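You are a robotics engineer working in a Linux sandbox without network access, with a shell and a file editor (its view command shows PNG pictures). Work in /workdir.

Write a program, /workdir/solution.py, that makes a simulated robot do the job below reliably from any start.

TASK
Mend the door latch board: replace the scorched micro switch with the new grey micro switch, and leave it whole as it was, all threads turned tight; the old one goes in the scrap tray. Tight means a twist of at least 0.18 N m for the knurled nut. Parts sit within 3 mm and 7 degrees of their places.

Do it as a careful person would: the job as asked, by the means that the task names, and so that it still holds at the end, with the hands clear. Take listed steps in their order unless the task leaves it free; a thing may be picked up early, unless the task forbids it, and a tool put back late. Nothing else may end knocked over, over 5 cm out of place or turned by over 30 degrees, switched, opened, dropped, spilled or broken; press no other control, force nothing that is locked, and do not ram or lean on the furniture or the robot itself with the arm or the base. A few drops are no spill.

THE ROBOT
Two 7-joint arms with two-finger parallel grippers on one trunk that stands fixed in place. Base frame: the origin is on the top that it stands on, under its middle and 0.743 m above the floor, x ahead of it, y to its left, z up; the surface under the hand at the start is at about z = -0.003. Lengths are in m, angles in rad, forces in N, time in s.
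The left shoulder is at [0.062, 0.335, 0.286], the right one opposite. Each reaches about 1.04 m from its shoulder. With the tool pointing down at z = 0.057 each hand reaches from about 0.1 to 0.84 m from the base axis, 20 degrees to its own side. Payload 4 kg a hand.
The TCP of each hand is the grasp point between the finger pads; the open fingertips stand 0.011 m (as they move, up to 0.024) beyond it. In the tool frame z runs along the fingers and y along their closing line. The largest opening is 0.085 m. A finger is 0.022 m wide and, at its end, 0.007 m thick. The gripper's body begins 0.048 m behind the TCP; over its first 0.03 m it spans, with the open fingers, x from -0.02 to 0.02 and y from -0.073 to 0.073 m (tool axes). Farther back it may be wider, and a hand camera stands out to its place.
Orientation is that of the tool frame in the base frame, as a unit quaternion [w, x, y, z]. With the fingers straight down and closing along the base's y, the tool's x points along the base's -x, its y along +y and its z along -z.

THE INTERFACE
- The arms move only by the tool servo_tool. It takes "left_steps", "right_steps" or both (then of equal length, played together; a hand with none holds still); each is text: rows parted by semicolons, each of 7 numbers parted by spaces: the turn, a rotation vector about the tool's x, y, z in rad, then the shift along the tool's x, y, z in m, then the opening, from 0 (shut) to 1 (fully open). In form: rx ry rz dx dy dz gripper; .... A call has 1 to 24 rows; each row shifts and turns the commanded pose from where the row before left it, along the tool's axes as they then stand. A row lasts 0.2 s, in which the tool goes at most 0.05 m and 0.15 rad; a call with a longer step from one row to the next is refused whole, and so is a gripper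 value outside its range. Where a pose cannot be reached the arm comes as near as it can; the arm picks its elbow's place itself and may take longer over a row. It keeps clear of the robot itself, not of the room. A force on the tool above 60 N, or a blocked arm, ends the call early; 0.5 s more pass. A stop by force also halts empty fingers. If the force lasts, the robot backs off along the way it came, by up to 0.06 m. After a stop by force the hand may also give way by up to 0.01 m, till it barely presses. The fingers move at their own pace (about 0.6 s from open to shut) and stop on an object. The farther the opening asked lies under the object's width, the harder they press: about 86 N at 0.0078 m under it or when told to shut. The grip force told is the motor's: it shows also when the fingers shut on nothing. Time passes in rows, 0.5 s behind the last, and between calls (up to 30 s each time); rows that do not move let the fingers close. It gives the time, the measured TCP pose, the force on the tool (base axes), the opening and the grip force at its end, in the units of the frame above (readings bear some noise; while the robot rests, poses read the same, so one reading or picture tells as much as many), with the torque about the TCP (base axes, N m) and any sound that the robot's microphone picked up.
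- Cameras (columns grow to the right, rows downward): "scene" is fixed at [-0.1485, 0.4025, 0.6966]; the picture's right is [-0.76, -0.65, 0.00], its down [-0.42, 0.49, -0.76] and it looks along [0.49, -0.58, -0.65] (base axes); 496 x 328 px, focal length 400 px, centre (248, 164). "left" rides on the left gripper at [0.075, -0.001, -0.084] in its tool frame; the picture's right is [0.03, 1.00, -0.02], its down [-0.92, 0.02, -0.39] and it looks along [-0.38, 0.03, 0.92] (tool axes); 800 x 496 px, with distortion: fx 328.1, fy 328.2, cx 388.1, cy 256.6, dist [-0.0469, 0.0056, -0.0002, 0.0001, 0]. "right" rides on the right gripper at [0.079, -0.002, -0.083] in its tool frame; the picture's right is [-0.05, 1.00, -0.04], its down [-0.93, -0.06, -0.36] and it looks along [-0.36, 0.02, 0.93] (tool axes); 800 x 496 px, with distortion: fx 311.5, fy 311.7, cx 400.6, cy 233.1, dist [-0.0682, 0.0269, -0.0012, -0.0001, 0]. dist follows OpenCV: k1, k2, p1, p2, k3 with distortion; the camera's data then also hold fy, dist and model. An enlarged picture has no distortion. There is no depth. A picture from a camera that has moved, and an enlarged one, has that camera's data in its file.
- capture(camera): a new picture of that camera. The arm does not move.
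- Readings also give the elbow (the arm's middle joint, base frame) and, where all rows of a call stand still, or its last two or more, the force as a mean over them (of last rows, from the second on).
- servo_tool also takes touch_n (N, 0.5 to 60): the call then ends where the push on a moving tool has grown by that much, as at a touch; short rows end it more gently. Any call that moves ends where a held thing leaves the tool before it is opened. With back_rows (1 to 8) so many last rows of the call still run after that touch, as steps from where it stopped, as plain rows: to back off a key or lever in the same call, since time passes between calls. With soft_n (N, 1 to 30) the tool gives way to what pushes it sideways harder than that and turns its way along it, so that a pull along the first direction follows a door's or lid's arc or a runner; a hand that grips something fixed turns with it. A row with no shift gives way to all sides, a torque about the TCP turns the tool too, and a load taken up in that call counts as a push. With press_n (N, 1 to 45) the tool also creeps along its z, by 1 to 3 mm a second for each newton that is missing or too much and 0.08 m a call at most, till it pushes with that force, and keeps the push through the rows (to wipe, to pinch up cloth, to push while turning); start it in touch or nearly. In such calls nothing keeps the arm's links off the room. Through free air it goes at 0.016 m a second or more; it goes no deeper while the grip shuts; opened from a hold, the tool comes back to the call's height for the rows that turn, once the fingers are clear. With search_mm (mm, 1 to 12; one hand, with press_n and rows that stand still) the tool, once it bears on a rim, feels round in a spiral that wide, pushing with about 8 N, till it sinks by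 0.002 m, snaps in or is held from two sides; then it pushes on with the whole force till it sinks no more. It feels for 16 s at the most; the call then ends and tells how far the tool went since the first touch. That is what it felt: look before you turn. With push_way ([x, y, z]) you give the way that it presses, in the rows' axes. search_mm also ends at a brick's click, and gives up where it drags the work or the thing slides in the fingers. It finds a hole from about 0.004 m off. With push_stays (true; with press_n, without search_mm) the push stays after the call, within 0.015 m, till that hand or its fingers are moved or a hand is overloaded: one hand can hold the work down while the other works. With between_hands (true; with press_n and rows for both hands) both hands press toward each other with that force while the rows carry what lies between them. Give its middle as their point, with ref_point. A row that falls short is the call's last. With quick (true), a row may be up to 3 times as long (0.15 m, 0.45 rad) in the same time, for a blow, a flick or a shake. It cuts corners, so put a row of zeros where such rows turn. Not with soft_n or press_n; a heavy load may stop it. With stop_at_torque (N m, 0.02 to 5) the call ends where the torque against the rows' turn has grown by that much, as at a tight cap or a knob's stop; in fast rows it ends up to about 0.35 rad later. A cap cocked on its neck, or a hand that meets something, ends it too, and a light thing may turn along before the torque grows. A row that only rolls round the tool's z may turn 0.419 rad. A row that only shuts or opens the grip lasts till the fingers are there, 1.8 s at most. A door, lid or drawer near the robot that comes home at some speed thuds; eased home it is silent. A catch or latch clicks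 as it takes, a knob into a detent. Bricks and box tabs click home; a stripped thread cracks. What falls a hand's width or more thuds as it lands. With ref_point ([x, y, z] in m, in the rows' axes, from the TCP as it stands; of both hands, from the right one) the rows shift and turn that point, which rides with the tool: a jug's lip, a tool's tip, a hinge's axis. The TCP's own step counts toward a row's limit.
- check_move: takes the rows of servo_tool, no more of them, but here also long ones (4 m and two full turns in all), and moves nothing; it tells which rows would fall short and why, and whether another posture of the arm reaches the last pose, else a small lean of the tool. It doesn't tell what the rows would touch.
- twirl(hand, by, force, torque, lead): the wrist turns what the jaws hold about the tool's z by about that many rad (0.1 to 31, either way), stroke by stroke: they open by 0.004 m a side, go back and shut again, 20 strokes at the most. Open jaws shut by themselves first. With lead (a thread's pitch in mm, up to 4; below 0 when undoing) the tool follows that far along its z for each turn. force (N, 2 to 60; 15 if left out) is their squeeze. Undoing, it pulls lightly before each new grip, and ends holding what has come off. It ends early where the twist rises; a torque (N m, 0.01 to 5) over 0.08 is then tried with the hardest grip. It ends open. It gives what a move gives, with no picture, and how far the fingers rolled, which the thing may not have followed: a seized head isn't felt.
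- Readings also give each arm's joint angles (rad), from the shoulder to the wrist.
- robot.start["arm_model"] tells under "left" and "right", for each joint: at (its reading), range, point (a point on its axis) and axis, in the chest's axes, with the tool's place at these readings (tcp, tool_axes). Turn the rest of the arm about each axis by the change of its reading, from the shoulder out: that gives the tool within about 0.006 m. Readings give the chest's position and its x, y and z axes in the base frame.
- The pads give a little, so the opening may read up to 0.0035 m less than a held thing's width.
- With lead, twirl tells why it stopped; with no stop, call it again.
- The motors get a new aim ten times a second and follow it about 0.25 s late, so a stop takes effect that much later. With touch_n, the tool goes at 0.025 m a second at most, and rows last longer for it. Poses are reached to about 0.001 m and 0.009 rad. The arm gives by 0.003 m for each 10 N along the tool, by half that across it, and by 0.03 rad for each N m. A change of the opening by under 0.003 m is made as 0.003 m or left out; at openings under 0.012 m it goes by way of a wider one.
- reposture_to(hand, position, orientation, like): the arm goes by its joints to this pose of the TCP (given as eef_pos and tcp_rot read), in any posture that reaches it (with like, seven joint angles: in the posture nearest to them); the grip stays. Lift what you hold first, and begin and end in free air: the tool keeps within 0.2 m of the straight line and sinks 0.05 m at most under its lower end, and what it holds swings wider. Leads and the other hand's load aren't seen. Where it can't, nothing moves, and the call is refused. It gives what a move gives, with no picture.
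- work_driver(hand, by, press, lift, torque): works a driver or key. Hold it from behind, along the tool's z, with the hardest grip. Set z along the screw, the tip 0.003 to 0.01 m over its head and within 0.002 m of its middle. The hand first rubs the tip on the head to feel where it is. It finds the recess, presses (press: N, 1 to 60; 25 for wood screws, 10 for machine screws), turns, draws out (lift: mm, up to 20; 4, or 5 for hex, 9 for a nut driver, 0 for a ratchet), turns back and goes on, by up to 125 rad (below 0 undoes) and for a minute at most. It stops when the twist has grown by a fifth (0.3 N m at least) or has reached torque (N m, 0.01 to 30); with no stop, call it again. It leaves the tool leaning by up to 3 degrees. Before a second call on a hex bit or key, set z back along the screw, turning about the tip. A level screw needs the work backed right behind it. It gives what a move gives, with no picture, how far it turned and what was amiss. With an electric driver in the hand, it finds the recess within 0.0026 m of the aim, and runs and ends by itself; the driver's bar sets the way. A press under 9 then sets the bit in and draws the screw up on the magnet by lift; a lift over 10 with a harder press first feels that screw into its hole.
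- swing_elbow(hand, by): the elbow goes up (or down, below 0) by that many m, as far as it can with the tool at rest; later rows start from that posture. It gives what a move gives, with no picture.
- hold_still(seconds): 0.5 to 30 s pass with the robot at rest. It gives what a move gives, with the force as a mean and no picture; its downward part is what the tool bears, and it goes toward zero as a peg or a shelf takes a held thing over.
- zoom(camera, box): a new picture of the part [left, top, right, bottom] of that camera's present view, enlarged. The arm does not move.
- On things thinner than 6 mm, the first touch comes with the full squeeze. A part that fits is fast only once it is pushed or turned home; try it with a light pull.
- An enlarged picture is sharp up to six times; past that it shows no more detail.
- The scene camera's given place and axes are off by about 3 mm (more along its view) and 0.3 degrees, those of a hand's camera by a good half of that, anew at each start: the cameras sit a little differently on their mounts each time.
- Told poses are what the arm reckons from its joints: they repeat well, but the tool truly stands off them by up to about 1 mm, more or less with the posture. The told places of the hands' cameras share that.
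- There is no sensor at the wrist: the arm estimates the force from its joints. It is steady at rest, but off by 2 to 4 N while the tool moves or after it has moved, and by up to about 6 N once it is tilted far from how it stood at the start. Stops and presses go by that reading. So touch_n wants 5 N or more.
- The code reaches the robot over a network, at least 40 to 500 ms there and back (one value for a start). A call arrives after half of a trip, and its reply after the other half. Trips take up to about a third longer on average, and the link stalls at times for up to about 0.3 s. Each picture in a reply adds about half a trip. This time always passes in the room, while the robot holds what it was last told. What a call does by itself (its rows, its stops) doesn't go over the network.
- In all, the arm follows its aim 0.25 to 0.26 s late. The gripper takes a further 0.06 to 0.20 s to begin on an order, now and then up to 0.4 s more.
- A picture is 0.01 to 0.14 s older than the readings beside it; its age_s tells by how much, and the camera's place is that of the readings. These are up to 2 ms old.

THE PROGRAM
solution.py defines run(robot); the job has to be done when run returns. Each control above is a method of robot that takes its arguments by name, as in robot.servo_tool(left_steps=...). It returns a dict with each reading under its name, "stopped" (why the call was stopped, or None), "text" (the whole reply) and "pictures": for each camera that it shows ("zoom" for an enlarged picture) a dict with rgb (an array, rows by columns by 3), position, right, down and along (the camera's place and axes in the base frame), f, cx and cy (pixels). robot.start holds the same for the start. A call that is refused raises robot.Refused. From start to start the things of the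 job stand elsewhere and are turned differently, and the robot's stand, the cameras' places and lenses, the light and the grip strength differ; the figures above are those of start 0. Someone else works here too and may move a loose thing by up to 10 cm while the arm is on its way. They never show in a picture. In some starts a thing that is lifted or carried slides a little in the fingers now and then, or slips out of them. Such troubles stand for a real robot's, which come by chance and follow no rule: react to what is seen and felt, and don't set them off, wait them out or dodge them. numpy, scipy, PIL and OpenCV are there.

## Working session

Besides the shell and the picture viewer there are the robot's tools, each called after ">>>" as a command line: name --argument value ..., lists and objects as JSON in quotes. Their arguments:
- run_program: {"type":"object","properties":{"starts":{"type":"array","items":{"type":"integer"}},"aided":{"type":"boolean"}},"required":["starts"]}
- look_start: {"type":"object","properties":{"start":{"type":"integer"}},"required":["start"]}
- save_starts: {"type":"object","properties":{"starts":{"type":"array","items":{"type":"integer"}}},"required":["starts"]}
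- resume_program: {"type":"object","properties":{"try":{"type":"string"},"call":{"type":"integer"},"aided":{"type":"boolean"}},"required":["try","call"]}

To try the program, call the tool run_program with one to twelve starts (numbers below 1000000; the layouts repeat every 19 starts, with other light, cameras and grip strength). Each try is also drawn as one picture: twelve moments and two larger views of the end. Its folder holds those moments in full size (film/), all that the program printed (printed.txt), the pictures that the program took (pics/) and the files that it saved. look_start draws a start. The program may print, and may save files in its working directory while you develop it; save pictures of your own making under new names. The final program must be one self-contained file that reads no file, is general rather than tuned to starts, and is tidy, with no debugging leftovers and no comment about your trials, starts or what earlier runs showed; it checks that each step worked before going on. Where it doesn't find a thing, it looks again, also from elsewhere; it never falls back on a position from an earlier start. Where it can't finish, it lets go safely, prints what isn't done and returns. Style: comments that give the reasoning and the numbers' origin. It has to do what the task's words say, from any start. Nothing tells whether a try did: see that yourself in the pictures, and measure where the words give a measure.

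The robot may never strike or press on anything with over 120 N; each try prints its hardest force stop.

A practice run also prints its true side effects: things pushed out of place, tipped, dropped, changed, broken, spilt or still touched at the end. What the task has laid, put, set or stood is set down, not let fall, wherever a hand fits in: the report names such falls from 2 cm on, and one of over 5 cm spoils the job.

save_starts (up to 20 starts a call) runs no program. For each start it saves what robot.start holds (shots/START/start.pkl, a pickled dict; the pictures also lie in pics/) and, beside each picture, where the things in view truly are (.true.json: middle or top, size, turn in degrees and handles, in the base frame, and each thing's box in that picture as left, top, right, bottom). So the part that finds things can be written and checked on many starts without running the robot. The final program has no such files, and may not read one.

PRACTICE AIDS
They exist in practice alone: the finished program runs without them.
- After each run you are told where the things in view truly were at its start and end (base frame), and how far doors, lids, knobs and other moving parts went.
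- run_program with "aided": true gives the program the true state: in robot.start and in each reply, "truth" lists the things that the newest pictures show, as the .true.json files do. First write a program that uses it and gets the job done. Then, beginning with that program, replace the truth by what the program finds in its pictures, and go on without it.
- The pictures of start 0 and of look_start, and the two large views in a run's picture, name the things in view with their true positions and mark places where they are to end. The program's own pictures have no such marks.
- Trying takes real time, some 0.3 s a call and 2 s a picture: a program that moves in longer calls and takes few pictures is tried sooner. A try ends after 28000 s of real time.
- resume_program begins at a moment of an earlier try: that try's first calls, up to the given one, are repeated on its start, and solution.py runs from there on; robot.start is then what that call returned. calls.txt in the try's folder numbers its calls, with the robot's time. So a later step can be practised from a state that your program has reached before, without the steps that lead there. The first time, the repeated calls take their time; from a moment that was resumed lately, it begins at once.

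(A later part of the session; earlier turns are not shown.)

```bash
cd /workdir && ls && ls runs | tail -30 && wc -l src/*.py && cat src/g_job.py
```

```text
dev
pics
runs
shots
solution.py
src
src_ctx3
src_ctx4
src_ctx5
src_ctx6
start0
027_start206
028_start101
028_start104
028_start201
028_start202
028_start203
028_start204
028_start206
028_start209
029_start204
029_start210
029_start211
029_start212
029_start213
029_start214
029_start215
029_start216
029_start217
029_start218
030_start210
030_start211
030_start212
030_start213
030_start216
030_start217
031_start203
031_start214
031_start215
031_start217
031_start218
   101 src/a_geom.py
   176 src/b_shape.py
   234 src/c_view.py
    66 src/d_room.py
   329 src/e_hand.py
   213 src/f_parts.py
   358 src/g_job.py
   296 src/h_take.py
   134 src/i_nuts.py
   100 src/j_flow.py
  2007 total


# ----------------------------------------------------------------- the job

HOVER = 0.03        # from this far over a grasp the camera sees the whole part past the fingers
SLACK = 0.012       # how much wider than a part the fingers open
OFF_MIDDLE = 0.05   # held farther out than this, the bar is held by an end and may droop


class Job:
    def __init__(self, robot):
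        self.robot = robot
        self.hand, self.idle = Hand(robot, "left"), Hand(robot, "right")
        self.room = Room(-0.003, [self.hand.shoulder, self.idle.shoulder])      # good to 1 cm
        self.hand.room = self.idle.room = self.room
        self.board, self.tray = None, Tray("scrap tray", tray_shape())
        self.parts, self.nuts, self.switches, self.on_board = [], [], [], set()
        self.bar = self.old = self.new = self.held = self.missing = None

    # -- looking

    def note_things(self):
        things = [self.board, self.tray, *(p for p in self.parts if p not in self.on_board)]
        self.room.update([(t.pose, t.low[:2], t.high[:2], t.size[2]) for t in things
                          if t is not None and t.pose is not None and t is not self.held])

    def look_down_on(self, point, height):
        """A whole picture with the camera about `height` over a point of the bench. The camera
        looks back at the fingers; the hand leans so that the point shows between them and the
        picture's edge, 0.22 rad off its middle."""
        hand, poses, penalties = self.hand, [], []
        lean = np.arcsin(-hand.mount.R[0, 2]) - 0.22
        for roll, rise, aside in itertools.product(
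                np.arange(-2, 2.1, 0.5), (0, 0.1, 0.2), (0 * X, X, -X, Y, -Y)):
            axes = pointing_down(heading(point - hand.shoulder) + roll) @ turn(lean * Y)
            place = point + (height + rise) * Z + 0.08 * aside - axes @ hand.mount.p
            poses.append(hand.leaned(Pose([*place[:2], min(place[2], ALOFT)], axes)))
            _, down, along = (poses[-1] * hand.mount).inverse()(point)
            penalties.append(5 * rise + 0.5 * norm(aside) + 2 * norm(turn_of(axes.T @ poses[-1].R))
                             + 10 * max(-down / along - 0.3, 0))
        if not self.held:
            hand.set_opening(WIDEST)
        hand.go_over(poses, penalties, 0, self.load())
        view = hand.capture()
        self.room.carve(view)
        self.note_things()
        return view

    def lookouts(self):
        """Points of the bench over which the board and its surroundings show."""
        return self.board.pose([(0.22, -0.03, 0), (0.08, 0.1, 0), (-0.1, 0.1, 0), (-0.28, 0, 0),
                                (0, -0.1, 0)])

    def board_guesses(self, views):
        """The board's outline, in several sizes, laid on each patch of about its size: patches
        of the last picture, and those that all pictures have in common."""
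        shifts = lattice(3 * MM, 0.024, 0.024, 0).reshape(-1, 3)
        for used in (views[-1:], views)[:len(views)]:
            masks = [view.mat for view in used]
            for blob in blobs(used, masks, np.array([0.35, 0, 0.012]), 0.04, self.room.feet):
                if not (0.16 < blob.long < 0.3 and 0.06 < blob.short < 0.14):
                    continue
                for flip, scale in itertools.product((0, np.pi), (0.91, 0.97, 1.03, 1.09)):
                    poses = [Pose(blob.centre, turn(yaw * Z)) * Pose([0, -0.014, -0.015])
                             for yaw in blob.yaw + flip + np.linspace(-0.1, 0.1, 7)]
                    _, pose = best(match(board_shape(scale), poses, shifts, views[-1], 2 * MM))
                    yield pose, scale

    def find_board(self):
        """Gives the pictures taken, and the likeliest poses and scales of the board."""
        hand, views, calibrated = self.hand, [], False
        # These places lie close to the robot; the lean lets the camera see far beyond them.
        for x, y, lean in ((0.3, 0.1, 0.25), (0.28, -0.1, 0.3), (0.42, 0, 0.4), (0.22, -0.14, 0.5),
                           (0.2, 0.06, 0.1), (0.38, 0.22, 0.2)):
            axes = pointing_down(heading([x, y, 0] - hand.shoulder)) @ turn(lean * Y)
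            with contextlib.suppress(NoWay):
                hand.go_over([hand.leaned(Pose([x, y, ALOFT], axes))], [0], 0)
            views.append(hand.capture())
            calibrated = calibrated or hand.calibrate()
            self.room.carve(views[-1])
            score, guesses = fit_boards(self.board_guesses(views), views, (6, 4, 3, 3))
            log('board?', score, calibrated)  #DEV
            if score > 0.62 and calibrated:
                return views, guesses
        raise Trouble("the latch board was not found")

    def place_board(self, pose, scale):
        self.board = Thing("board", board_shape(scale, seats=(), bar=False, nuts=False), pose)

    def measure_board(self, guesses, views, reaches, passing):
        """Views from several places settle its height and its scale together."""
        score, guesses = fit_boards(guesses, views, reaches)
        shown('board', views[-1], board_shape(guesses[0][1]), guesses[0][0], score, guesses[0][1] * 180)  #DEV
        if score < passing:
            raise Trouble("the latch board could not be measured")
        self.place_board(*guesses[0])
        return guesses

    def clear_view(self):
        """One hand does the whole job, as the board is clamped. The other stands upright."""
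        if self.idle.pose.R[2, 2] < 0:
            for hand in (self.idle, self.hand):
                hand.draw_in()
            self.idle.stand_by()
        self.hand.get_ready()

    def survey(self):
        self.room.carve(View(self.robot.capture(camera="scene")["pictures"]["scene"]))
        views, guesses = self.find_board()
        self.place_board(*guesses[0])
        for point in self.lookouts():
            with contextlib.suppress(NoWay):
                views.append(self.look_down_on(point, 0.46))
        guesses = self.measure_board(guesses, views, (16, 12, 8, 6, 4, 3, 3), 0.55)
        close = []
        for x in (-0.07, 0.07):
            views.append(self.look_down_on(self.board.pose([x, -0.01, 0]), 0.25))
            close.append(self.hand.zoom(self.board.pose(self.board.corners), 0.005))
        self.measure_board(guesses, close, (4, 3, 2, 1.5, 1, 1), 0.68)
        self.list_parts(close)
        for thing in (self.tray, self.new):
            self.find(thing, views)

    def list_parts(self, views):
        """The scorched switch is both darker and duller than the coloured ones beside it."""
        board, scale = self.board, self.board.shape.unit / MM
        self.nuts = [Nut("first nut", board, scale, -1), Nut("second nut", board, scale, 1)]
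        self.bar = Bar(board, scale)
        self.switches = [Switch("sound switch", board, scale, seat) for seat in (-1, 0, 1)]
        for part in (*self.nuts, *self.switches):
            part.note_colour(views, self.bar)
        glow = [switch.colour.max() * (0.1 + norm(tint(switch.colour) - views[0].green - GREY))
                for switch in self.switches]
        log('glow', glow)  #DEV
        if min(glow) > 0.85 * np.median(glow):
            raise Trouble("the scorched switch cannot be told from the others")
        self.old = self.switches[int(np.argmin(glow))]
        self.new = Switch("new switch", board, scale, int(np.argmin(glow)) - 1)
        self.old.name, self.old.scorched, self.new.pose = "scorched switch", True, None
        self.on_board = {*self.nuts, self.bar, *self.switches}
        self.parts = [*self.nuts, self.bar, *self.switches, self.new]

    def candidates(self, thing, view):
        """Blobs of its size that are not some other known thing, the nearest first."""
        centre = np.array([*view.camera.p[:2], self.board.pose.p[2] + 0.7 * thing.size[2]])
        others = [t for t in (self.board, *self.parts) if t is not thing and t.pose is not None]
        mask, least = thing.background(view), 0.3 * thing.size[:2].min()
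        found = [blob for blob in blobs([view], [mask], centre, least, self.room.feet)
                 if thing.resembles(blob) and not any(t.covers(blob.centre) for t in others)]
        return sorted(found, key=lambda blob: norm(blob.centre - centre))

    def plausible(self, thing, fits, view):
        """The fits as (score, pose), without those that have the wrong colour, lie on some
        other part, or sink into the bench or the board."""
        others = [part.pose(part.middle) for part in self.parts if part is not thing and part.pose]
        kept = []
        for pose, _, score in fits:
            points = pose(thing.shape.samples[:, 0]) + 4 * MM * Z       # heights err by that much
            if (score > 0.4 and thing.fills(view, pose)
                    and all(norm(pose(thing.middle) - other) > 9 * MM for other in others)
                    and points[:, 2].min() > self.board.pose.p[2]
                    and self.board.overhangs(points).mean() < 0.15):
                kept.append((score, pose))
        return kept

    def grounds_at(self, thing, point):
        """Heights at which a thing may lie: on the bench, the board's plate or the tray's floor.
        The bar may also lie across the switches or the tray's rim, which are equally high."""
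        heights = [0.0]
        for under, floor in ((self.board, PLATE_TOP * thing.shape.unit), (self.tray, TRAY_FLOOR)):
            if thing is not self.tray and under.covers(point):
                heights = [floor, BAR_FOOT * thing.shape.unit] if thing is self.bar else [floor]
        return self.board.pose.p[2] + np.array(heights)

    def outlines_at(self, thing, centre, reach, yaw, sway, tilt):
        """Tries the thing's outline on a close picture: up to `reach` from a point, lying in each
        of its ways, turned within `sway` of `yaw` or of its right angles. Gives the picture and
        the plausible fits."""
        radius, blur = thing.size.max() / 2, max(MM, thing.shape.error)
        grounds = self.grounds_at(thing, centre)
        centre = np.array([*centre[:2], grounds[0] + thing.middle[2]])
        view = self.hand.zoom(centre, radius + reach + 0.004)
        shifts = lattice(1.5 * blur, reach, reach, 0)[:, :, 0]
        shifts = shifts[ndimage.binary_erosion(view.read(thing.may_show(view), centre + shifts),
                                               border_value=1)]
        if not len(shifts):
            return view, []
        starts = []
        for ground, rest, quarter in itertools.product(grounds, thing.rests, range(4)):
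            yaws = yaw + quarter * np.pi / 2 + lattice(2 * blur / radius, sway)[:, 0]
            poses = [thing.lying(turn(angle * Z) @ rest, centre, ground) for angle in yaws]
            starts.append(best(match(thing.shape, poses, shifts, view, blur)))
        starts.sort(key=lambda pair: -pair[0])
        reaches = np.array([2, 2, 1.5, 1, 0.7]) * blur / MM
        fits = [fit(thing.shape, pose, [view], reaches, (2, 2, 1), (tilt, tilt, 0.1), thing.play)
                for _, pose in starts[:12 * len(grounds)]]
        return view, self.plausible(thing, fits, view)

    def recognise(self, thing, blob):
        """Whether a patch on the mat is the thing; its pose is then noted."""
        view, fits = self.outlines_at(thing, blob.centre, 6 * max(MM, thing.shape.error), blob.yaw,
                                      16 * MM / thing.size.max(), 0)
        if not fits: log('recognise nothing', thing.name, blob.centre)  #DEV
        return self.accept(thing, fits, view, 0.6)

    @staticmethod
    def accept(thing, fits, view, passing):
        """Notes the fit that explains most, if it is good enough. The score alone would not do:
        a part's plain side has so few edges that they would all be found on its other side too."""
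        score, pose = max(fits, default=(0, None), key=lambda pair: (
            (pair[0] - 0.4) * len(view.outline(thing.shape, pair[1])[0])))
        if fits: shown(('recognise ' if passing == 0.6 else 'comb2 ') + thing.name, view, thing.shape, pose, score, [round(f[0], 2) for f in fits])  #DEV
        if score > passing:
            thing.seen_at(pose)
        return score > passing

    def glimpses(self, part, around):
        """Tries a part's outline all round a point, and first at its home, into which it may have
        fallen back. Yields each close picture with its plausible fits."""
        whole, home = self.look_down_on(around, 0.26), self.board.pose * part.home
        if norm(home.p - around) < 0.1:
            view = self.hand.zoom(home(part.corners), 0.015)
            result = part.refit(home, [view], (3, 2, 1.5, 1, 0.7), (2, 2, 1), (0.03, 0.03, 0.1))
            yield view, self.plausible(part, [result], view)
        reach = max(0.03, part.size.max() / 3)
        tile = lattice(5 * MM, reach, reach, 0) + 0.015 * Z
        spots = around + lattice(2 * reach, 0.12, 0.12, 0).reshape(-1, 3)
        mask = part.may_show(whole) & ~whole.greenish
        for spot in sorted(spots, key=lambda spot: norm(spot - around)):
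            if (whole.sees(spot + tile) & whole.read(mask, spot + tile)).sum() >= 4:
                yield self.outlines_at(part, spot, reach, 0, np.pi / 4, 0.25)

    def comb(self, part, around):
        """A part that lies on or against something makes no patch of its own, and may lie aslant.
        A second picture, from across it, settles height and slant of the likeliest glimpses."""
        found = []
        for view, fits in self.glimpses(part, around):
            found += [(*best(fits), fits, view)] if fits else []
            if fits: shown('comb ' + part.name, view, part.shape, found[-1][1], found[-1][0])  #DEV
            if fits and found[-1][0] > 0.88:
                break
        for _, pose, fits, first in sorted(found, key=lambda entry: -entry[0])[:3]:
            place = np.array([*pose.p[:2], around[2]])
            across = turn(heading(pose.R[:, part.size.argmax()]) * Z) @ Y
            across *= np.copysign(0.08, across @ (place - first.camera.p))
            self.look_down_on(place + across, 0.22)
            second = self.hand.zoom(pose(part.corners), 0.015)
            along_ray = lattice(MM, 0.025) * unit(first.camera.p - pose.p)
            starts = match(part.shape, [pose for _, pose in fits], along_ray, second, MM)
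            fits = [fit(part.shape, pose, [first, second], (3, 2, 2, 1.5, 1, 0.7), (2, 2, 4),
                        (0.2, 0.2, 0.1)) for _, pose in starts]
            if self.accept(part, self.plausible(part, fits, first), second, 0.65):
                return True
        return False

    def follow_hints(self, thing, hints, visited):
        """Looks closely where the thing may be, first where most hints agree."""
        for _ in range(4):
            hints = [a for a in hints if norm(a - self.board.pose.p) < 0.5
                     and all(norm(a - b) > 0.04 for b in visited)]
            if not hints:
                break
            point = hints[np.argmax([(norm(a - hints) < 0.02).sum() for a in hints])]
            visited.append(point)
            with contextlib.suppress(NoWay):
                seen = self.candidates(thing, self.look_down_on(point, 0.3))[:4]
                near = [blob for blob in seen if norm(blob.centre - point) < 0.2]
                if any(self.recognise(thing, blob) for blob in near):
                    return True
                hints += [blob.centre for blob in seen]
        return False

    def searches(self, thing, views):
        """Looks where the thing was, then from over the whole bench, then among other things.
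        Yields for each look whether it was found."""
        last = [np.array([*thing.pose.p[:2], self.board.pose.p[2]])] if thing.pose else []
        hints = [blob.centre for view in views for blob in self.candidates(thing, view)]
        yield self.follow_hints(thing, hints + last, [])
        with contextlib.suppress(NoWay):
            yield last and thing is not self.tray and self.comb(thing, last[0])
        stops = [*self.lookouts(), *self.board.pose([(x, -0.2, 0) for x in (-0.3, 0, 0.3)])]
        visited = []
        for point in stops:
            with contextlib.suppress(NoWay):
                seen = self.candidates(thing, self.look_down_on(point, 0.46))
                yield self.follow_hints(thing, [blob.centre for blob in seen], visited)
        if thing is not self.tray:
            for point in (self.board.pose.p, self.tray.pose.p, *stops):
                with contextlib.suppress(NoWay):
                    yield self.comb(thing, point)

    def find(self, thing, views=()):
        """Finds a thing. If the space round it is not known to be free, looks at that too."""
        self.on_board.discard(thing)
        if not any(self.searches(thing, views)):
            raise Lost(f"the {thing.name} was not found")
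        if isinstance(thing, Part) and self.is_home(thing):
            self.on_board.add(thing)
        self.note_things()
        for way in (X, Y, -X, -Y):
            if self.room.gaps(thing.pose.p + [0.06 * way + 0.12 * Z])[0, 0] < 0.02:
                with contextlib.suppress(NoWay):
                    self.look_down_on(thing.pose.p + 0.12 * way, 0.46)

    def sight(self, thing, tilt=0.0):
        """Measures a thing anew from where the hand is; false if it is no longer there."""
        view = self.hand.zoom(thing.pose(thing.corners), 6 * MM)
        reaches = np.array([3, 2, 1.5, 0.8, 0.3]) + 2 * thing.shape.error / MM
        pose, _, score = thing.refit(thing.pose, [view], reaches, (2, 2, 1), (tilt, tilt, 0.1))
        shown('sight ' + thing.name, view, thing.shape, pose, score, (pose.p - thing.pose.p) / MM)  #DEV
        if score > thing.passing:
            thing.seen_at(pose)
        return score > thing.passing

    def sight_board(self, part):
        """Measures the board from over a part's home, which cancels the arm's own error there."""
        board, scale = self.board, self.board.shape.unit / MM
        seats = [round(p.home.p[0] / board.shape.unit / SEAT_PITCH)
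                 for p in self.on_board if isinstance(p, Switch)]
        shape = board_shape(scale, seats, self.bar in self.on_board, nuts=False)
        view = self.hand.zoom((board.pose * part.home)(part.corners), 0.035)
        pose, _, score = fit(shape, board.pose, [view], (2, 1.5, 1, 0.7), (1, 1, 0.3),
                             (0, 0, 0.003))
        shown('board near ' + part.name, view, shape, pose, score, ((pose * part.home).p - (board.pose * part.home).p) / MM)  #DEV
        return pose if score > 0.3 else board.pose

    def holds(self):
        """The thinnest thing that is gripped, the bar's end, reads 3 to 5 mm."""
        return self.held is not None and self.hand.width > 2 * MM and self.hand.squeeze > 5

    def sight_held(self):
        """Measures how the part sits between the pads, along which it can slide and pivot.
        False if that cannot be made out."""
        part, hand = self.held, self.hand
        if not self.holds():
            raise Trouble(f"the {part.name} slipped out of the fingers")
        view = hand.zoom((hand.pose * part.grip.inverse())(part.corners), 8 * MM)
        start = view.tool * part.grip.inverse()
        for _ in range(2):
            pose, _, score = part.refit(start, [view], (2, 1.5, 1, 0.7), (1.5, 0.5, 0.7),
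                                        (0.01, 0.04, 0 if part.round else 0.01), axes=view.tool.R)
            shown('held ' + part.name, view, part.shape, pose, score, view.tool.R.T @ (pose.p - start.p) / MM, view.tool.R.T @ turn_of(pose.R @ start.R.T))  #DEV
            if score > part.passing - 0.1:
                part.pose, part.grip = pose, pose.inverse() * view.tool
                return True
            pivots = [start.turned(angle * view.tool.R[:, 1], view.tool(0.02 * Z))
                      for angle in np.linspace(-0.5, 0.5, 25)]
            shifts = lattice(1.5 * MM, 9 * MM, 0, 4.5 * MM).reshape(-1, 3) @ view.tool.R.T
            _, start = best(match(part.shape, pivots, shifts, view, MM))
        return False

    def is_home(self, part):
        """Inside what the task allows (3 mm and 7 degrees) by the error of measuring it.
        A nut may be anywhere along its thread."""
        home = self.board.pose * part.home
        sunk = np.clip(home.p[2] - part.pose.p[2], 0, THREAD if part.round else 0)
        distance, angle = part.pose.apart(home.moved(-sunk * Z))
        return distance < 2.5 * MM and (part.pose.R[2, 2] > 0.99 if part.round else angle < 0.08)
```

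```bash
cd /workdir && cat src/f_parts.py src/h_take.py
```

```text
# ------------------------------------------------------ the things of the job

PITCH = 0.8 * MM            # the studs are M5
THREAD = 6.5 * PITCH        # how far a nut rises from tight to free

# A way for the fingers to close on a part: along which of its lines, round which point, on what
# width, how far to either side the pads may sit (all in mm), and what speaks against it.
Jaw = collections.namedtuple("Jaw", "line middle width leeway penalty")


class Thing:
    """A thing's outline, the box round it, and where it was last seen."""

    rests = [np.eye(3)]         # the ways in which it can lie, by their steps from upright
    passing = 0.5               # share of the outline that must lie on edges
    play = 0.0                  # how far its size may be off

    def __init__(self, name, shape, pose=None):
        self.name, self.shape, self.pose = name, shape, pose
        self.low, self.high = shape.samples[:, 0].min(0) * [1, 1, 0], shape.samples[:, 0].max(0)
        self.corners = np.array(list(itertools.product(*zip(self.low, self.high))))
        self.middle, self.size = (self.low + self.high) / 2, self.high - self.low

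    def seen_at(self, pose):
        self.pose = pose

    def refit(self, pose, *how, **options):
        """Fits its outline from about this pose on."""
        return fit(self.shape, pose, *how, grow=self.play, **options)

    def lying(self, axes, centre, ground):
        """Its pose when it lies at that height with these axes, its middle over `centre`."""
        pose = Pose(centre - axes @ self.middle, axes)
        return pose.moved((ground - pose(self.corners)[:, 2].min()) * Z)

    def offset(self, point, margin=0.0):
        """The shortest way to a point from its footprint, grown by `margin`."""
        local = self.pose.inverse()([*point[:2], self.pose(self.middle)[2]])
        beyond = local - np.clip(local, self.low - margin, self.high + margin)
        return self.pose.R[:, :2] @ beyond[:2]

    def covers(self, point, margin=0.0):
        return not self.offset(point, margin).any()

    def overhangs(self, points):
        """Which points lie in or under the thing."""
        return self.shape.hides(self.pose, points, points.mean(0) + Z, 0.5 * MM)

    def body(self, step):
        """Points well inside its main box, a share `step` of its sides apart."""
        low, high = self.shape.boxes[0]
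        return (low + high) / 2 + lattice(step, 0.4, 0.4, 0.4).reshape(-1, 3) * (high - low)

    def background(self, view):
        return view.mat

    def may_show(self, view):
        """The pixels whose colour could be its own."""
        return ~view.greenish

    def fills(self, view, pose):
        """Whether the picture has its colour where its body would be."""
        return view.read(self.may_show(view), pose(self.body(0.13))).mean() > 0.7

    def resembles(self, blob):
        """Seen aslant, a thing looks wider by up to its height."""
        height, short, long = np.sort(self.size)
        return (0.6 * long < blob.long < 1.15 * long + 1.2 * height
                and 0.55 * short < blob.short < 1.15 * short + 1.5 * height)


class Tray(Thing):
    play = 0.05

    def background(self, view):
        return (tint(view.blurred(1))[..., 0] < 0.5).astype(np.uint8)      # all that is not red

    def fills(self, view, pose):
        return True


class Part(Thing):
    """A part of the board. `home` is its pose on the board, `lead_in` the length of the pins or
    studs that it goes over, and `grip` the tool's pose in its frame while it is held."""

    round = False

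    def __init__(self, name, shape, board, home, lead_in):
        self.home, self.lead_in = Pose(np.multiply(home, shape.unit)), lead_in * shape.unit
        self.grip = self.colour = None
        super().__init__(name, shape, board.pose * self.home)

    def note_colour(self, views, cover=None):
        """Its colour is that of its upper face, without what `cover` hides of it."""
        body = self.pose(self.body(0.07))
        face, colours = body[body[:, 2] > body[:, 2].max() - MM], []
        for view in views:
            hidden = cover is not None and cover.shape.hides(cover.pose, face, view.camera.p, MM)
            colours += list(view.read(view.rgb, face[view.sees(face) > hidden]))
        if not colours:
            raise Trouble(f"the {self.name} is hidden")
        self.colour = np.median(colours, axis=0)

    def grasps(self):
        """(tool pose, jaw, penalty) for the ways to take it, upright or leaning about the line
        on which the fingers close."""
        ground, size, found = self.pose(self.corners)[:, 2].min(), self.shape.unit, []
        leans = (-0.68, -0.45, -0.2, 0, 0.2, 0.4, 0.6, 0.8, 1)
        for jaw, side, lean in itertools.product(self.jaws(), (-1, 1), leans):
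            line = self.pose.R @ jaw.line
            if abs(line[2]) > 0.72:
                continue
            axes = pointing_down(heading(line) + side * np.pi / 2) @ turn(lean * Y)
            tips = self.pose(np.multiply(jaw.middle, size)) + 3 * MM * axes[:, 2]
            # The pads' corners (5 mm round, 6 mm out) stay 1.5 mm off the ground.
            tips[2] = max(tips[2], ground + (6.5 + 6 * abs(np.sin(lean)) - 5 * np.cos(lean)) * MM)
            found.append((Pose(tips - tip_reach(jaw.width * size) * axes[:, 2], axes), jaw,
                          jaw.penalty + (lean != 0) + 2 * abs(lean) + 30 * line[2] ** 2))
        return found

    def squared(self, grip):
        """The same grip, in the part's handiest axes."""
        return grip

    def rest_for(self, grip):
        """Index of the first rest in which a tool with this grip can set the part down. The hand
        clears the bench up to 40 degrees of lean toward its camera and 60 away from it, so a
        part that has fallen over is righted by a quarter turn with each grasp."""
        rises = np.array(self.rests)[:, 2] @ self.squared(grip).R           # of the tool's axes
        fine = [-0.65 < x < 0.87 and abs(y) < 0.3 and z < 0 for x, y, z in rises]
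        return fine.index(True) if any(fine) else int(rises[:, 2].argmin())


class Switch(Part):
    rests = [turn(np.pi / 2 * quarters) for quarters in (0 * X, -X, Y, -Y, 2 * Y, X)]
    scorched = False

    def __init__(self, name, board, scale, seat):
        super().__init__(name, switch_shape(scale), board, (seat * SEAT_PITCH, 0, PLATE_TOP), 6.5)
        self.pin_tips = self.pose(np.multiply([(5, -11, 6.5), (-5, 11, 6.5)], self.shape.unit))

    def jaws(self):
        """Taken toward the terminals, the pads (22 mm wide) stay 2 mm or more off the plunger.
        Beside a pin it is taken by its uppermost 3 mm."""
        middle, uppermost = (0, -7, 5), (0, -7, 5 + 5.2 * self.pose.R[2, 2])
        return [Jaw(X, middle, 15.7, 11, 0), Jaw(Z, middle, 10.1, 11, 0),
                Jaw(X, uppermost, 15.7, 5, 3), Jaw(Y, (0, -4.4, 5), 36.4, 6, 4)]

    def may_show(self, view):
        """The scorched one has many tints, but all are dark. The one that has not been seen yet
        is grey; blue and red lie 0.4 to 1 from that."""
        if self.scorched:
            return (view.blurred(1).max(-1) < self.colour.max() + 35) & ~view.greenish
        own = view.green + GREY if self.colour is None else tint(self.colour)
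        alike = norm(tint(view.blurred(1)) - own) < 0.24 + 0.25 * norm(own - view.green - GREY)
        return alike & ~view.greenish


class Bar(Part):
    rests = [turn(angle * X) for angle in (0, 1.75, -1.75, np.pi)]  # fallen, it leans on its rib

    def __init__(self, board, scale):
        super().__init__("keeper bar", bar_shape(scale), board, (0, 0, BAR_FOOT),
                         STUD_TOP - BAR_FOOT)

    def seen_at(self, pose):
        """Its ends look alike; it is taken to have turned the lesser way."""
        self.pose = pose * Pose(R=turn(np.pi * Z * (pose.R[:, 0] @ self.pose.R[:, 0] < 0)))

    def refit(self, pose, *how, **options):
        """Its long edges fit wherever it has slid along them; only its ends tell the place."""
        fits = [fit(self.shape, pose * Pose(slide * X), *how, **options)
                for slide in lattice(1.5 * MM, 0.024)]
        return max(fits, key=lambda result: result[2] - norm(result[0].p - pose.p))

    def jaws(self):
        """It is taken by an end only where no finger fits beside its rib."""
        uppermost = ((0, 0, 9.7), 7.9) if self.pose.R[2, 2] > 0 else ((0, 0, 2.5), 11.6)
        ends = [Jaw(line, (x, 0, 2.5), width, 5, 15)
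                for x in (-76, 76) for line, width in ((Y, 11.6), (Z, 5))]
        return [Jaw(Y, *uppermost, 36, 0), Jaw(Z, (0, 0, 7.5), 15.1, 36, 0), *ends]


class Nut(Part):
    rests = [turn(np.pi / 2 * quarters) for quarters in (0 * Y, Y, 2 * Y)]
    round = True
    passing = 0.35              # its edges are dark on dark

    def __init__(self, name, board, scale, side):
        foot = NUT_FOOT + THREAD / (scale * MM)         # its home is at the top of the thread
        super().__init__(name, nut_shape(scale), board, (side * STUD_X, 0, foot), STUD_TOP - foot)

    def seen_at(self, pose):
        """How far it is turned about its own axis does not show."""
        self.pose = Pose(pose.p, turn(self.pose.yaw * Z)) if pose.R[2, 2] > 0.995 else pose

    def squared(self, grip):
        """Its y is named after the line on which the fingers close, its x after their lean."""
        line = grip.R[:, 1] * (1 if grip.R[2, 0] < 0 else -1)
        return Pose(R=turn((np.pi / 2 - heading(line)) * Z)) * grip

    def may_show(self, view):
        """Its dark rim mirrors the mat. Its top shines, by up to 50 levels against the light."""
        excess = view.blurred(1).max(-1) - self.colour.max()
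        return excess < np.where(view.greenish, 0, 55)

    def jaws(self):
        level = unit(np.cross(self.pose.R[2], Z))
        upright = abs(self.pose.R[2, 2]) > 0.9
        lines = [turn(k * np.pi / 8 * Z) @ X for k in range(8)] if upright else [level]
        return [Jaw(line, (0, 0, 10), 2 * NUT_RADIUS, 5, 0) for line in lines]

    # -- taking and putting

    def load(self):
        """How far the held part reaches out along the tool's x."""
        part = self.held
        return np.abs(part.grip.inverse()(part.corners)[:, 0]).max() if part else 0.0

    def close_on(self, part, jaw):
        """Shuts the fingers, which centres and squares the part between them."""
        hand, size = self.hand, part.shape.unit
        hand.grip(0)
        if abs(hand.width - jaw.width * size) > 3 * MM:
            raise Trouble(f"the fingers missed the {part.name}")
        inside = hand.pose.inverse() * part.pose
        line, middle = inside.R @ jaw.line, inside(np.multiply(jaw.middle, size))
        inside = inside.turned(np.cross(line, Y) * np.sign(line[1]), middle).moved(-middle[1] * Y)
        self.lift(part, inside.inverse())

    def lift(self, part, grip):
        """Draws a gripped part straight up, gently in case it jams on its pins."""
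        hand = self.hand
        if hand.feel(hand.aim.moved((part.lead_in + 3 * MM) * Z), 20):
            raise Trouble(f"the {part.name} jammed or slipped as it was lifted")
        part.grip, self.held, self.missing = part.squared(grip), part, None
        self.on_board.discard(part)
        hand.rise(0.02)
        self.note_things()
        self.sight_held()

    def let_go(self):
        self.hand.grip(self.hand.width + SLACK)
        self.held = None
        self.hand.rise(HOVER)

    def homes(self, part):
        """A part's poses on the board; a nut goes on whichever way it is turned."""
        return [part.home * Pose(R=turn(k * np.pi / 8 * Z)) for k in range(16 if part.round else 1)]

    def home_cost(self, part, grip):
        """How awkward it is to put a part in with this grip. Between its neighbours the fingers
        have room to lean by about 0.3 rad."""
        if grip.R[2, 2] > -np.cos(0.32) or abs(grip.p[0]) > OFF_MIDDLE:
            return np.inf
        poses = [self.board.pose * home * grip for home in self.homes(part)]
        return self.hand.costs(poses, part.size.max() / 2).min()

    def make_room(self, part, tool, jaw):
        """Where other things are in the fingers' way, they open less or sit to one side.
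        Gives a penalty, the tool's pose and the opening."""
        others = [thing for thing in (self.board, self.tray, *self.parts) if thing is not part]
        pins = np.concatenate([switch.pin_tips for switch in self.switches])
        aside, options = jaw.leeway * part.shape.unit * unit(tool.R[:, 0] * [1, 1, 0]), []
        for share, slack in itertools.product((0, 0.5, -0.5, 1, -1), (SLACK, 5 * MM)):
            pose, opening = tool.moved(share * aside), jaw.width * part.shape.unit + slack
            fingers = pose([(x * MM, side * (opening / 2 + y * MM), tip_reach(opening) - z * MM)
                            for side in (-1, 1) for x in (-11, -4, 4, 11)
                            for y, z in ((0, 1), (4, 1), (8, 1), (2, 20), (12, 20), (22, 42))])
            x, y, z = np.abs(pose.inverse()(pins)).T - [[0], [opening / 2], [tip_reach(opening)]]
            swept = (x < 13 * MM) & (y > -slack / 2) & (y < 9 * MM) & (z < 0)
            met = swept.sum() + sum(thing.overhangs(fingers).sum() for thing in others)
            penalty = 2 * abs(share) + (slack < SLACK) + 8 * (met > 0) + 2 * met
            options.append((penalty, pose, opening))
            if not met:
                break
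        return min(options, key=lambda option: option[0])

    def draw_out(self, part):
        """No finger fits beside a part that has fallen against the board or the tray. The shut
        fingertips bear on its top and draw it out onto the mat."""
        hand, middle = self.hand, part.pose(part.middle)
        way = min((thing.offset(middle) for thing in (self.board, self.tray)), key=norm)
        if not 0 < norm(way) < 0.025:
            return
        tips = [*middle[:2], part.pose(part.corners)[:, 2].max()] + 2 * MM * unit(way)
        poses = [Pose(tips + tip_reach(0) * Z, pointing_down(heading(way) + side * np.pi / 2))
                 for side in (-1, 1)]
        hand.rise(HOVER)
        hand.grip(0)
        hand.feel(poses[hand.go_over(poses, 0, 0.015)].moved(-5 * MM * Z))
        hand.servo(hand.rows(hand.line(hand.aim.moved(0.025 * unit(way)), 2 * MM)), press_n=10)

    def take(self, part, homeward=False):
        """Picks a part up, if `homeward` by a grasp with which it can be put in."""
        hand, self.missing = self.hand, part
        for _ in range(3):
            poses, penalties, choices = [], [], []
            for pose, jaw, penalty in part.grasps():
                crowding, pose, opening = self.make_room(part, pose, jaw)
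                poses.append(hand.leaned(pose))
                grip = part.pose.inverse() * poses[-1]
                if homeward:            # a second grasp costs 5, a further quarter turn 10 more
                    penalty += min(self.home_cost(part, grip), 5) + 10 * min(part.rest_for(grip), 2)
                penalties.append(penalty + crowding + 100 * pose.apart(poses[-1])[1] ** 2)
                choices.append((grip, jaw, opening))
            hand.set_opening(max(opening for _, _, opening in choices))
            grip, jaw, opening = choices[hand.go_over(poses, penalties, HOVER)]
            if self.sight(part):
                break
            self.find(part)
        else:
            raise Trouble(f"the {part.name} is never where it was seen")
        goal = part.pose * grip
        hand.set_opening(opening)
        hand.move(goal.moved(0.02 * Z))
        if hand.feel(goal) and hand.pose.apart(goal)[0] > 5 * MM:
            self.draw_out(part)
            raise Trouble(f"the fingers met something over the {part.name}")
        self.close_on(part, jaw)

    def lower(self, place, clearance):
        """Lowers the held part from `clearance` over a place until it bears. Gives how far over
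        the place it then is."""
        part, hand = self.held, self.hand
        goal = hand.leaned(place * part.grip)
        lowest = (goal * part.grip.inverse())(part.corners)[:, 2].min()
        goal = goal.moved((place(part.corners)[:, 2].min() - lowest) * Z)
        for _ in range(2):                              # the second go trims the aim
            hand.move(goal.moved(clearance * Z), 0.015)
        hand.feel(goal.moved(-8 * MM * Z), step=2 * MM)
        if not self.holds():
            raise Trouble(f"the {part.name} slipped out of the fingers")
        log('lowered', (hand.pose.p - goal.p) / MM)  #DEV
        return hand.pose.p[2] - goal.p[2]

    def release_at(self, place, tilt=0.0):
        """Lets go of the held part, and sees that it lies there. If it does not, it may cling to
        a pad; the fingers then catch it before the hand moves on."""
        part = self.missing = self.held
        part.pose = Pose([*(self.hand.pose * part.grip.inverse()).p[:2], place.p[2]], place.R)
        self.let_go()
        if not self.sight(part, tilt):
            self.hand.grip(0)
            if self.hand.width > 2 * MM:
                self.held = part
                raise Trouble(f"the {part.name} clung to a finger")
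            self.find(part)
        self.missing = None
        self.note_things()

    def parking_places(self, rest):
        """Poses of the held part on bare mat, and what speaks against each: being far from
        its home, and having less than 45 mm round it for the fingers."""
        part, room = self.held, self.room
        home = self.board.pose * part.home
        spots = room.ground[::2, ::2].reshape(-1, 3)
        spots = spots[norm(spots - home.p) < 0.35]
        spine = np.linspace(-0.5, 0.5, 9)[:, None] * np.diag(part.size)[part.size.argmax()]
        places, penalties = [], []
        for angle in np.arange(-6, 6) * np.pi / 6:
            axes = turn(angle * Z) @ home.R @ rest
            space = room.lookup(room.spare_ground, spots[:, None] + spine @ axes.T).min(1)
            costs = 5 * norm(spots - home.p) + 100 * np.maximum(0.045 - space, 0) + 0.1 * abs(angle)
            for index in np.argsort(costs)[:25]:
                if space[index] > 0.02:
                    places.append(part.lying(axes, spots[index], self.board.pose.p[2]))
                    penalties.append(costs[index])
        if not places:
            raise Trouble(f"there is no room to set the {part.name} down")
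        return places, penalties

    def still_bare(self, place):
        """Something may have been moved onto a spot since it was seen bare."""
        part, view = self.held, self.hand.capture()
        ground = self.room.ground * [1, 1, 0] + self.board.pose.p[2] * Z
        near = (np.abs(place.inverse()(ground) - part.middle) < part.size / 2 + 0.012).all(-1)
        near &= view.sees(ground) & ~part.shape.hides(part.pose, ground, view.camera.p, 4 * MM)
        near &= ~view.fingers.hides(view.tool, ground, view.camera.p, 4 * MM)
        taken = near & (view.read(view.mat, ground) == 0)
        self.room.filled[taken, 0] = True
        self.note_things()
        log('bare?', near.sum(), taken.sum())  #DEV
        return taken.sum() < 2

    def righting_costs(self, places):
        """How awkward it is to take the held part up from each place by a grasp that rights it."""
        part = copy.copy(self.held)
        part.pose = places[0]
        grips = [part.pose.inverse() * pose for pose, _, _ in part.grasps()]
        grips = [grip for grip in grips if part.rest_for(grip) < part.rest_for(part.grip)]
        costs = [self.hand.costs([place * grip for place in places]) for grip in grips]
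        return np.min(costs, axis=0, initial=20) if costs else 0

    def park(self):
        """Sets the held part down on the mat, as nearly upright as the grip allows."""
        part = self.held
        for _ in range(3):
            places, penalties = self.parking_places(part.rests[part.rest_for(part.grip)])
            poses = [place * part.grip for place in places]
            penalties = np.add(penalties, self.righting_costs(places))
            place = places[self.hand.go_over(poses, penalties, HOVER, self.load())]
            if not self.sight_held() or self.still_bare(place):
                break
        self.lower(place, 0.02)
        self.release_at(place)

    def roll_over(self, bar):
        """A fallen bar is too narrow to be righted on the bench. So, high over it, the idle hand
        takes the held bar by the end that points away from the camera and rolls it upright."""
        hand, idle, size = self.hand, self.idle, bar.shape.unit
        side = np.sign(bar.grip.R[0, 0])
        along, across = side * X, unit(bar.grip.R[:, 1] * [0, -1, -1])
        end_grip = Pose(2.5 * size * Z - (65 * size + tip_reach(0.008)) * along,
                        np.column_stack([np.cross(across, along), across, along]))
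        # From this pose the idle wrist can roll from -3.9 to 2 rad.
        meeting = Pose([0.33, -0.04, ALOFT + 0.03],
                       pointing_down(-np.pi / 2) @ turn(-Y) @ turn(-0.3 * Z))
        angle = (np.pi - heading(end_grip.R[2]) + 3.9) % (2 * np.pi) - 3.9
        hand.go_over([(meeting * end_grip.inverse() * bar.grip).moved(0.12 * Y)], 0, 0, self.load())
        try:
            idle.get_ready()
            idle.set_opening(0.04)
            idle.move(meeting)
            self.sight_held()
            for back in (0.05, 0):
                hand.move(meeting * Pose(back * Z) * end_grip.inverse() * bar.grip, 0.01)
            idle.grip(0)
            if idle.width < 2 * MM:
                raise Trouble("the other hand missed the keeper bar")
            hand.grip(0.03)
            hand.move(hand.aim * Pose(-HOVER * Z))
            idle.servo([[0, 0, angle / 12, 0, 0, 0]] * 12)
            bar.grip = Pose((6.7 * size + tip_reach(0.008)) * Z, pointing_down(heading(along)))
            hand.move(idle.pose * end_grip.inverse() * bar.grip, 0.01)
            hand.grip(0)
        finally:
            idle.grip(0.04)
            with contextlib.suppress(Trouble):
                idle.move(idle.aim * Pose(-0.05 * Z))
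                hand.move(hand.aim.moved(0.12 * Y))
            idle.stand_by()
        self.sight_held()

    def put_aside(self, part):
        if isinstance(part, Nut) and part in self.on_board:
            self.unscrew(part)
            self.park()
        elif any(self.board.covers(point) for point in part.pose([*part.corners, part.middle])):
            self.take(part)
            self.park()

    def fit_in(self, part):
        """Brings a part to its home on the board."""
        hand = self.hand
        if part in self.on_board:
            return
        for bearable in (4, 8, 100, 100):
            self.take(part, homeward=True)
            if part is self.bar and part.grip.R[2, 2] > -0.3 and abs(part.grip.p[0]) < OFF_MIDDLE:
                self.roll_over(part)
            log('home cost', self.home_cost(part, part.grip))  #DEV
            if self.home_cost(part, part.grip) < bearable:
                break
            self.park()
        else:
            raise Trouble(f"no grasp of the {part.name} suits its place")
        homes = self.homes(part)
        poses = [self.board.pose * home * part.grip for home in homes]
        home = homes[hand.go_over(poses, 0, part.lead_in + 0.025, self.load())]
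        place = self.sight_board(part) * home
        if not self.sight_held():
            raise Trouble(f"the {part.name} sits badly in the fingers")
        short = self.lower(place, part.lead_in + 5 * MM)
        if short > 2 * MM:                              # it stands on the tips of its pins
            before, down = hand.pose.p[2], (-hand.aim.R[2]).tolist()
            hand.servo(np.zeros((3, 6)), press_n=12, search_mm=3, push_way=down)
            log('searched', (hand.pose.p[2] - before) / MM)  #DEV
            if short + hand.pose.p[2] - before > 2 * MM:
                raise Trouble(f"the {part.name} does not go into its place")
        self.release_at(place, tilt=0 if part.round else 0.03)
        if not self.is_home(part):
            raise Trouble(f"the {part.name} does not sit in its place")
        self.on_board.add(part)

    def in_tray(self, part):
        return self.tray.covers(part.pose(part.middle), -0.01)

    def scrap(self, part):
        """Sets a part down on the floor of the tray, in its middle."""
        tray, hand = self.tray, self.hand
        self.take(part)
        rest = min(part.rests, key=lambda axes: (axes @ part.grip.R)[2, 2])
        places = [part.lying(turn(k * np.pi / 6 * Z) @ rest, 0 * Z, TRAY_FLOOR) for k in range(12)]
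        for _ in range(3):
            poses = [hand.leaned(tray.pose * place * part.grip) for place in places]
            place = places[hand.go_over(poses, 0, 0.08, self.load())]
            if self.sight(tray):
                break
            self.find(tray)
        else:
            raise Trouble("the scrap tray is never where it was seen")
        self.sight_held()
        self.lower(tray.pose * place, 0.02)
        self.release_at(tray.pose * place)
        if not self.in_tray(part):
            raise Trouble(f"the {part.name} does not lie in the tray")
```

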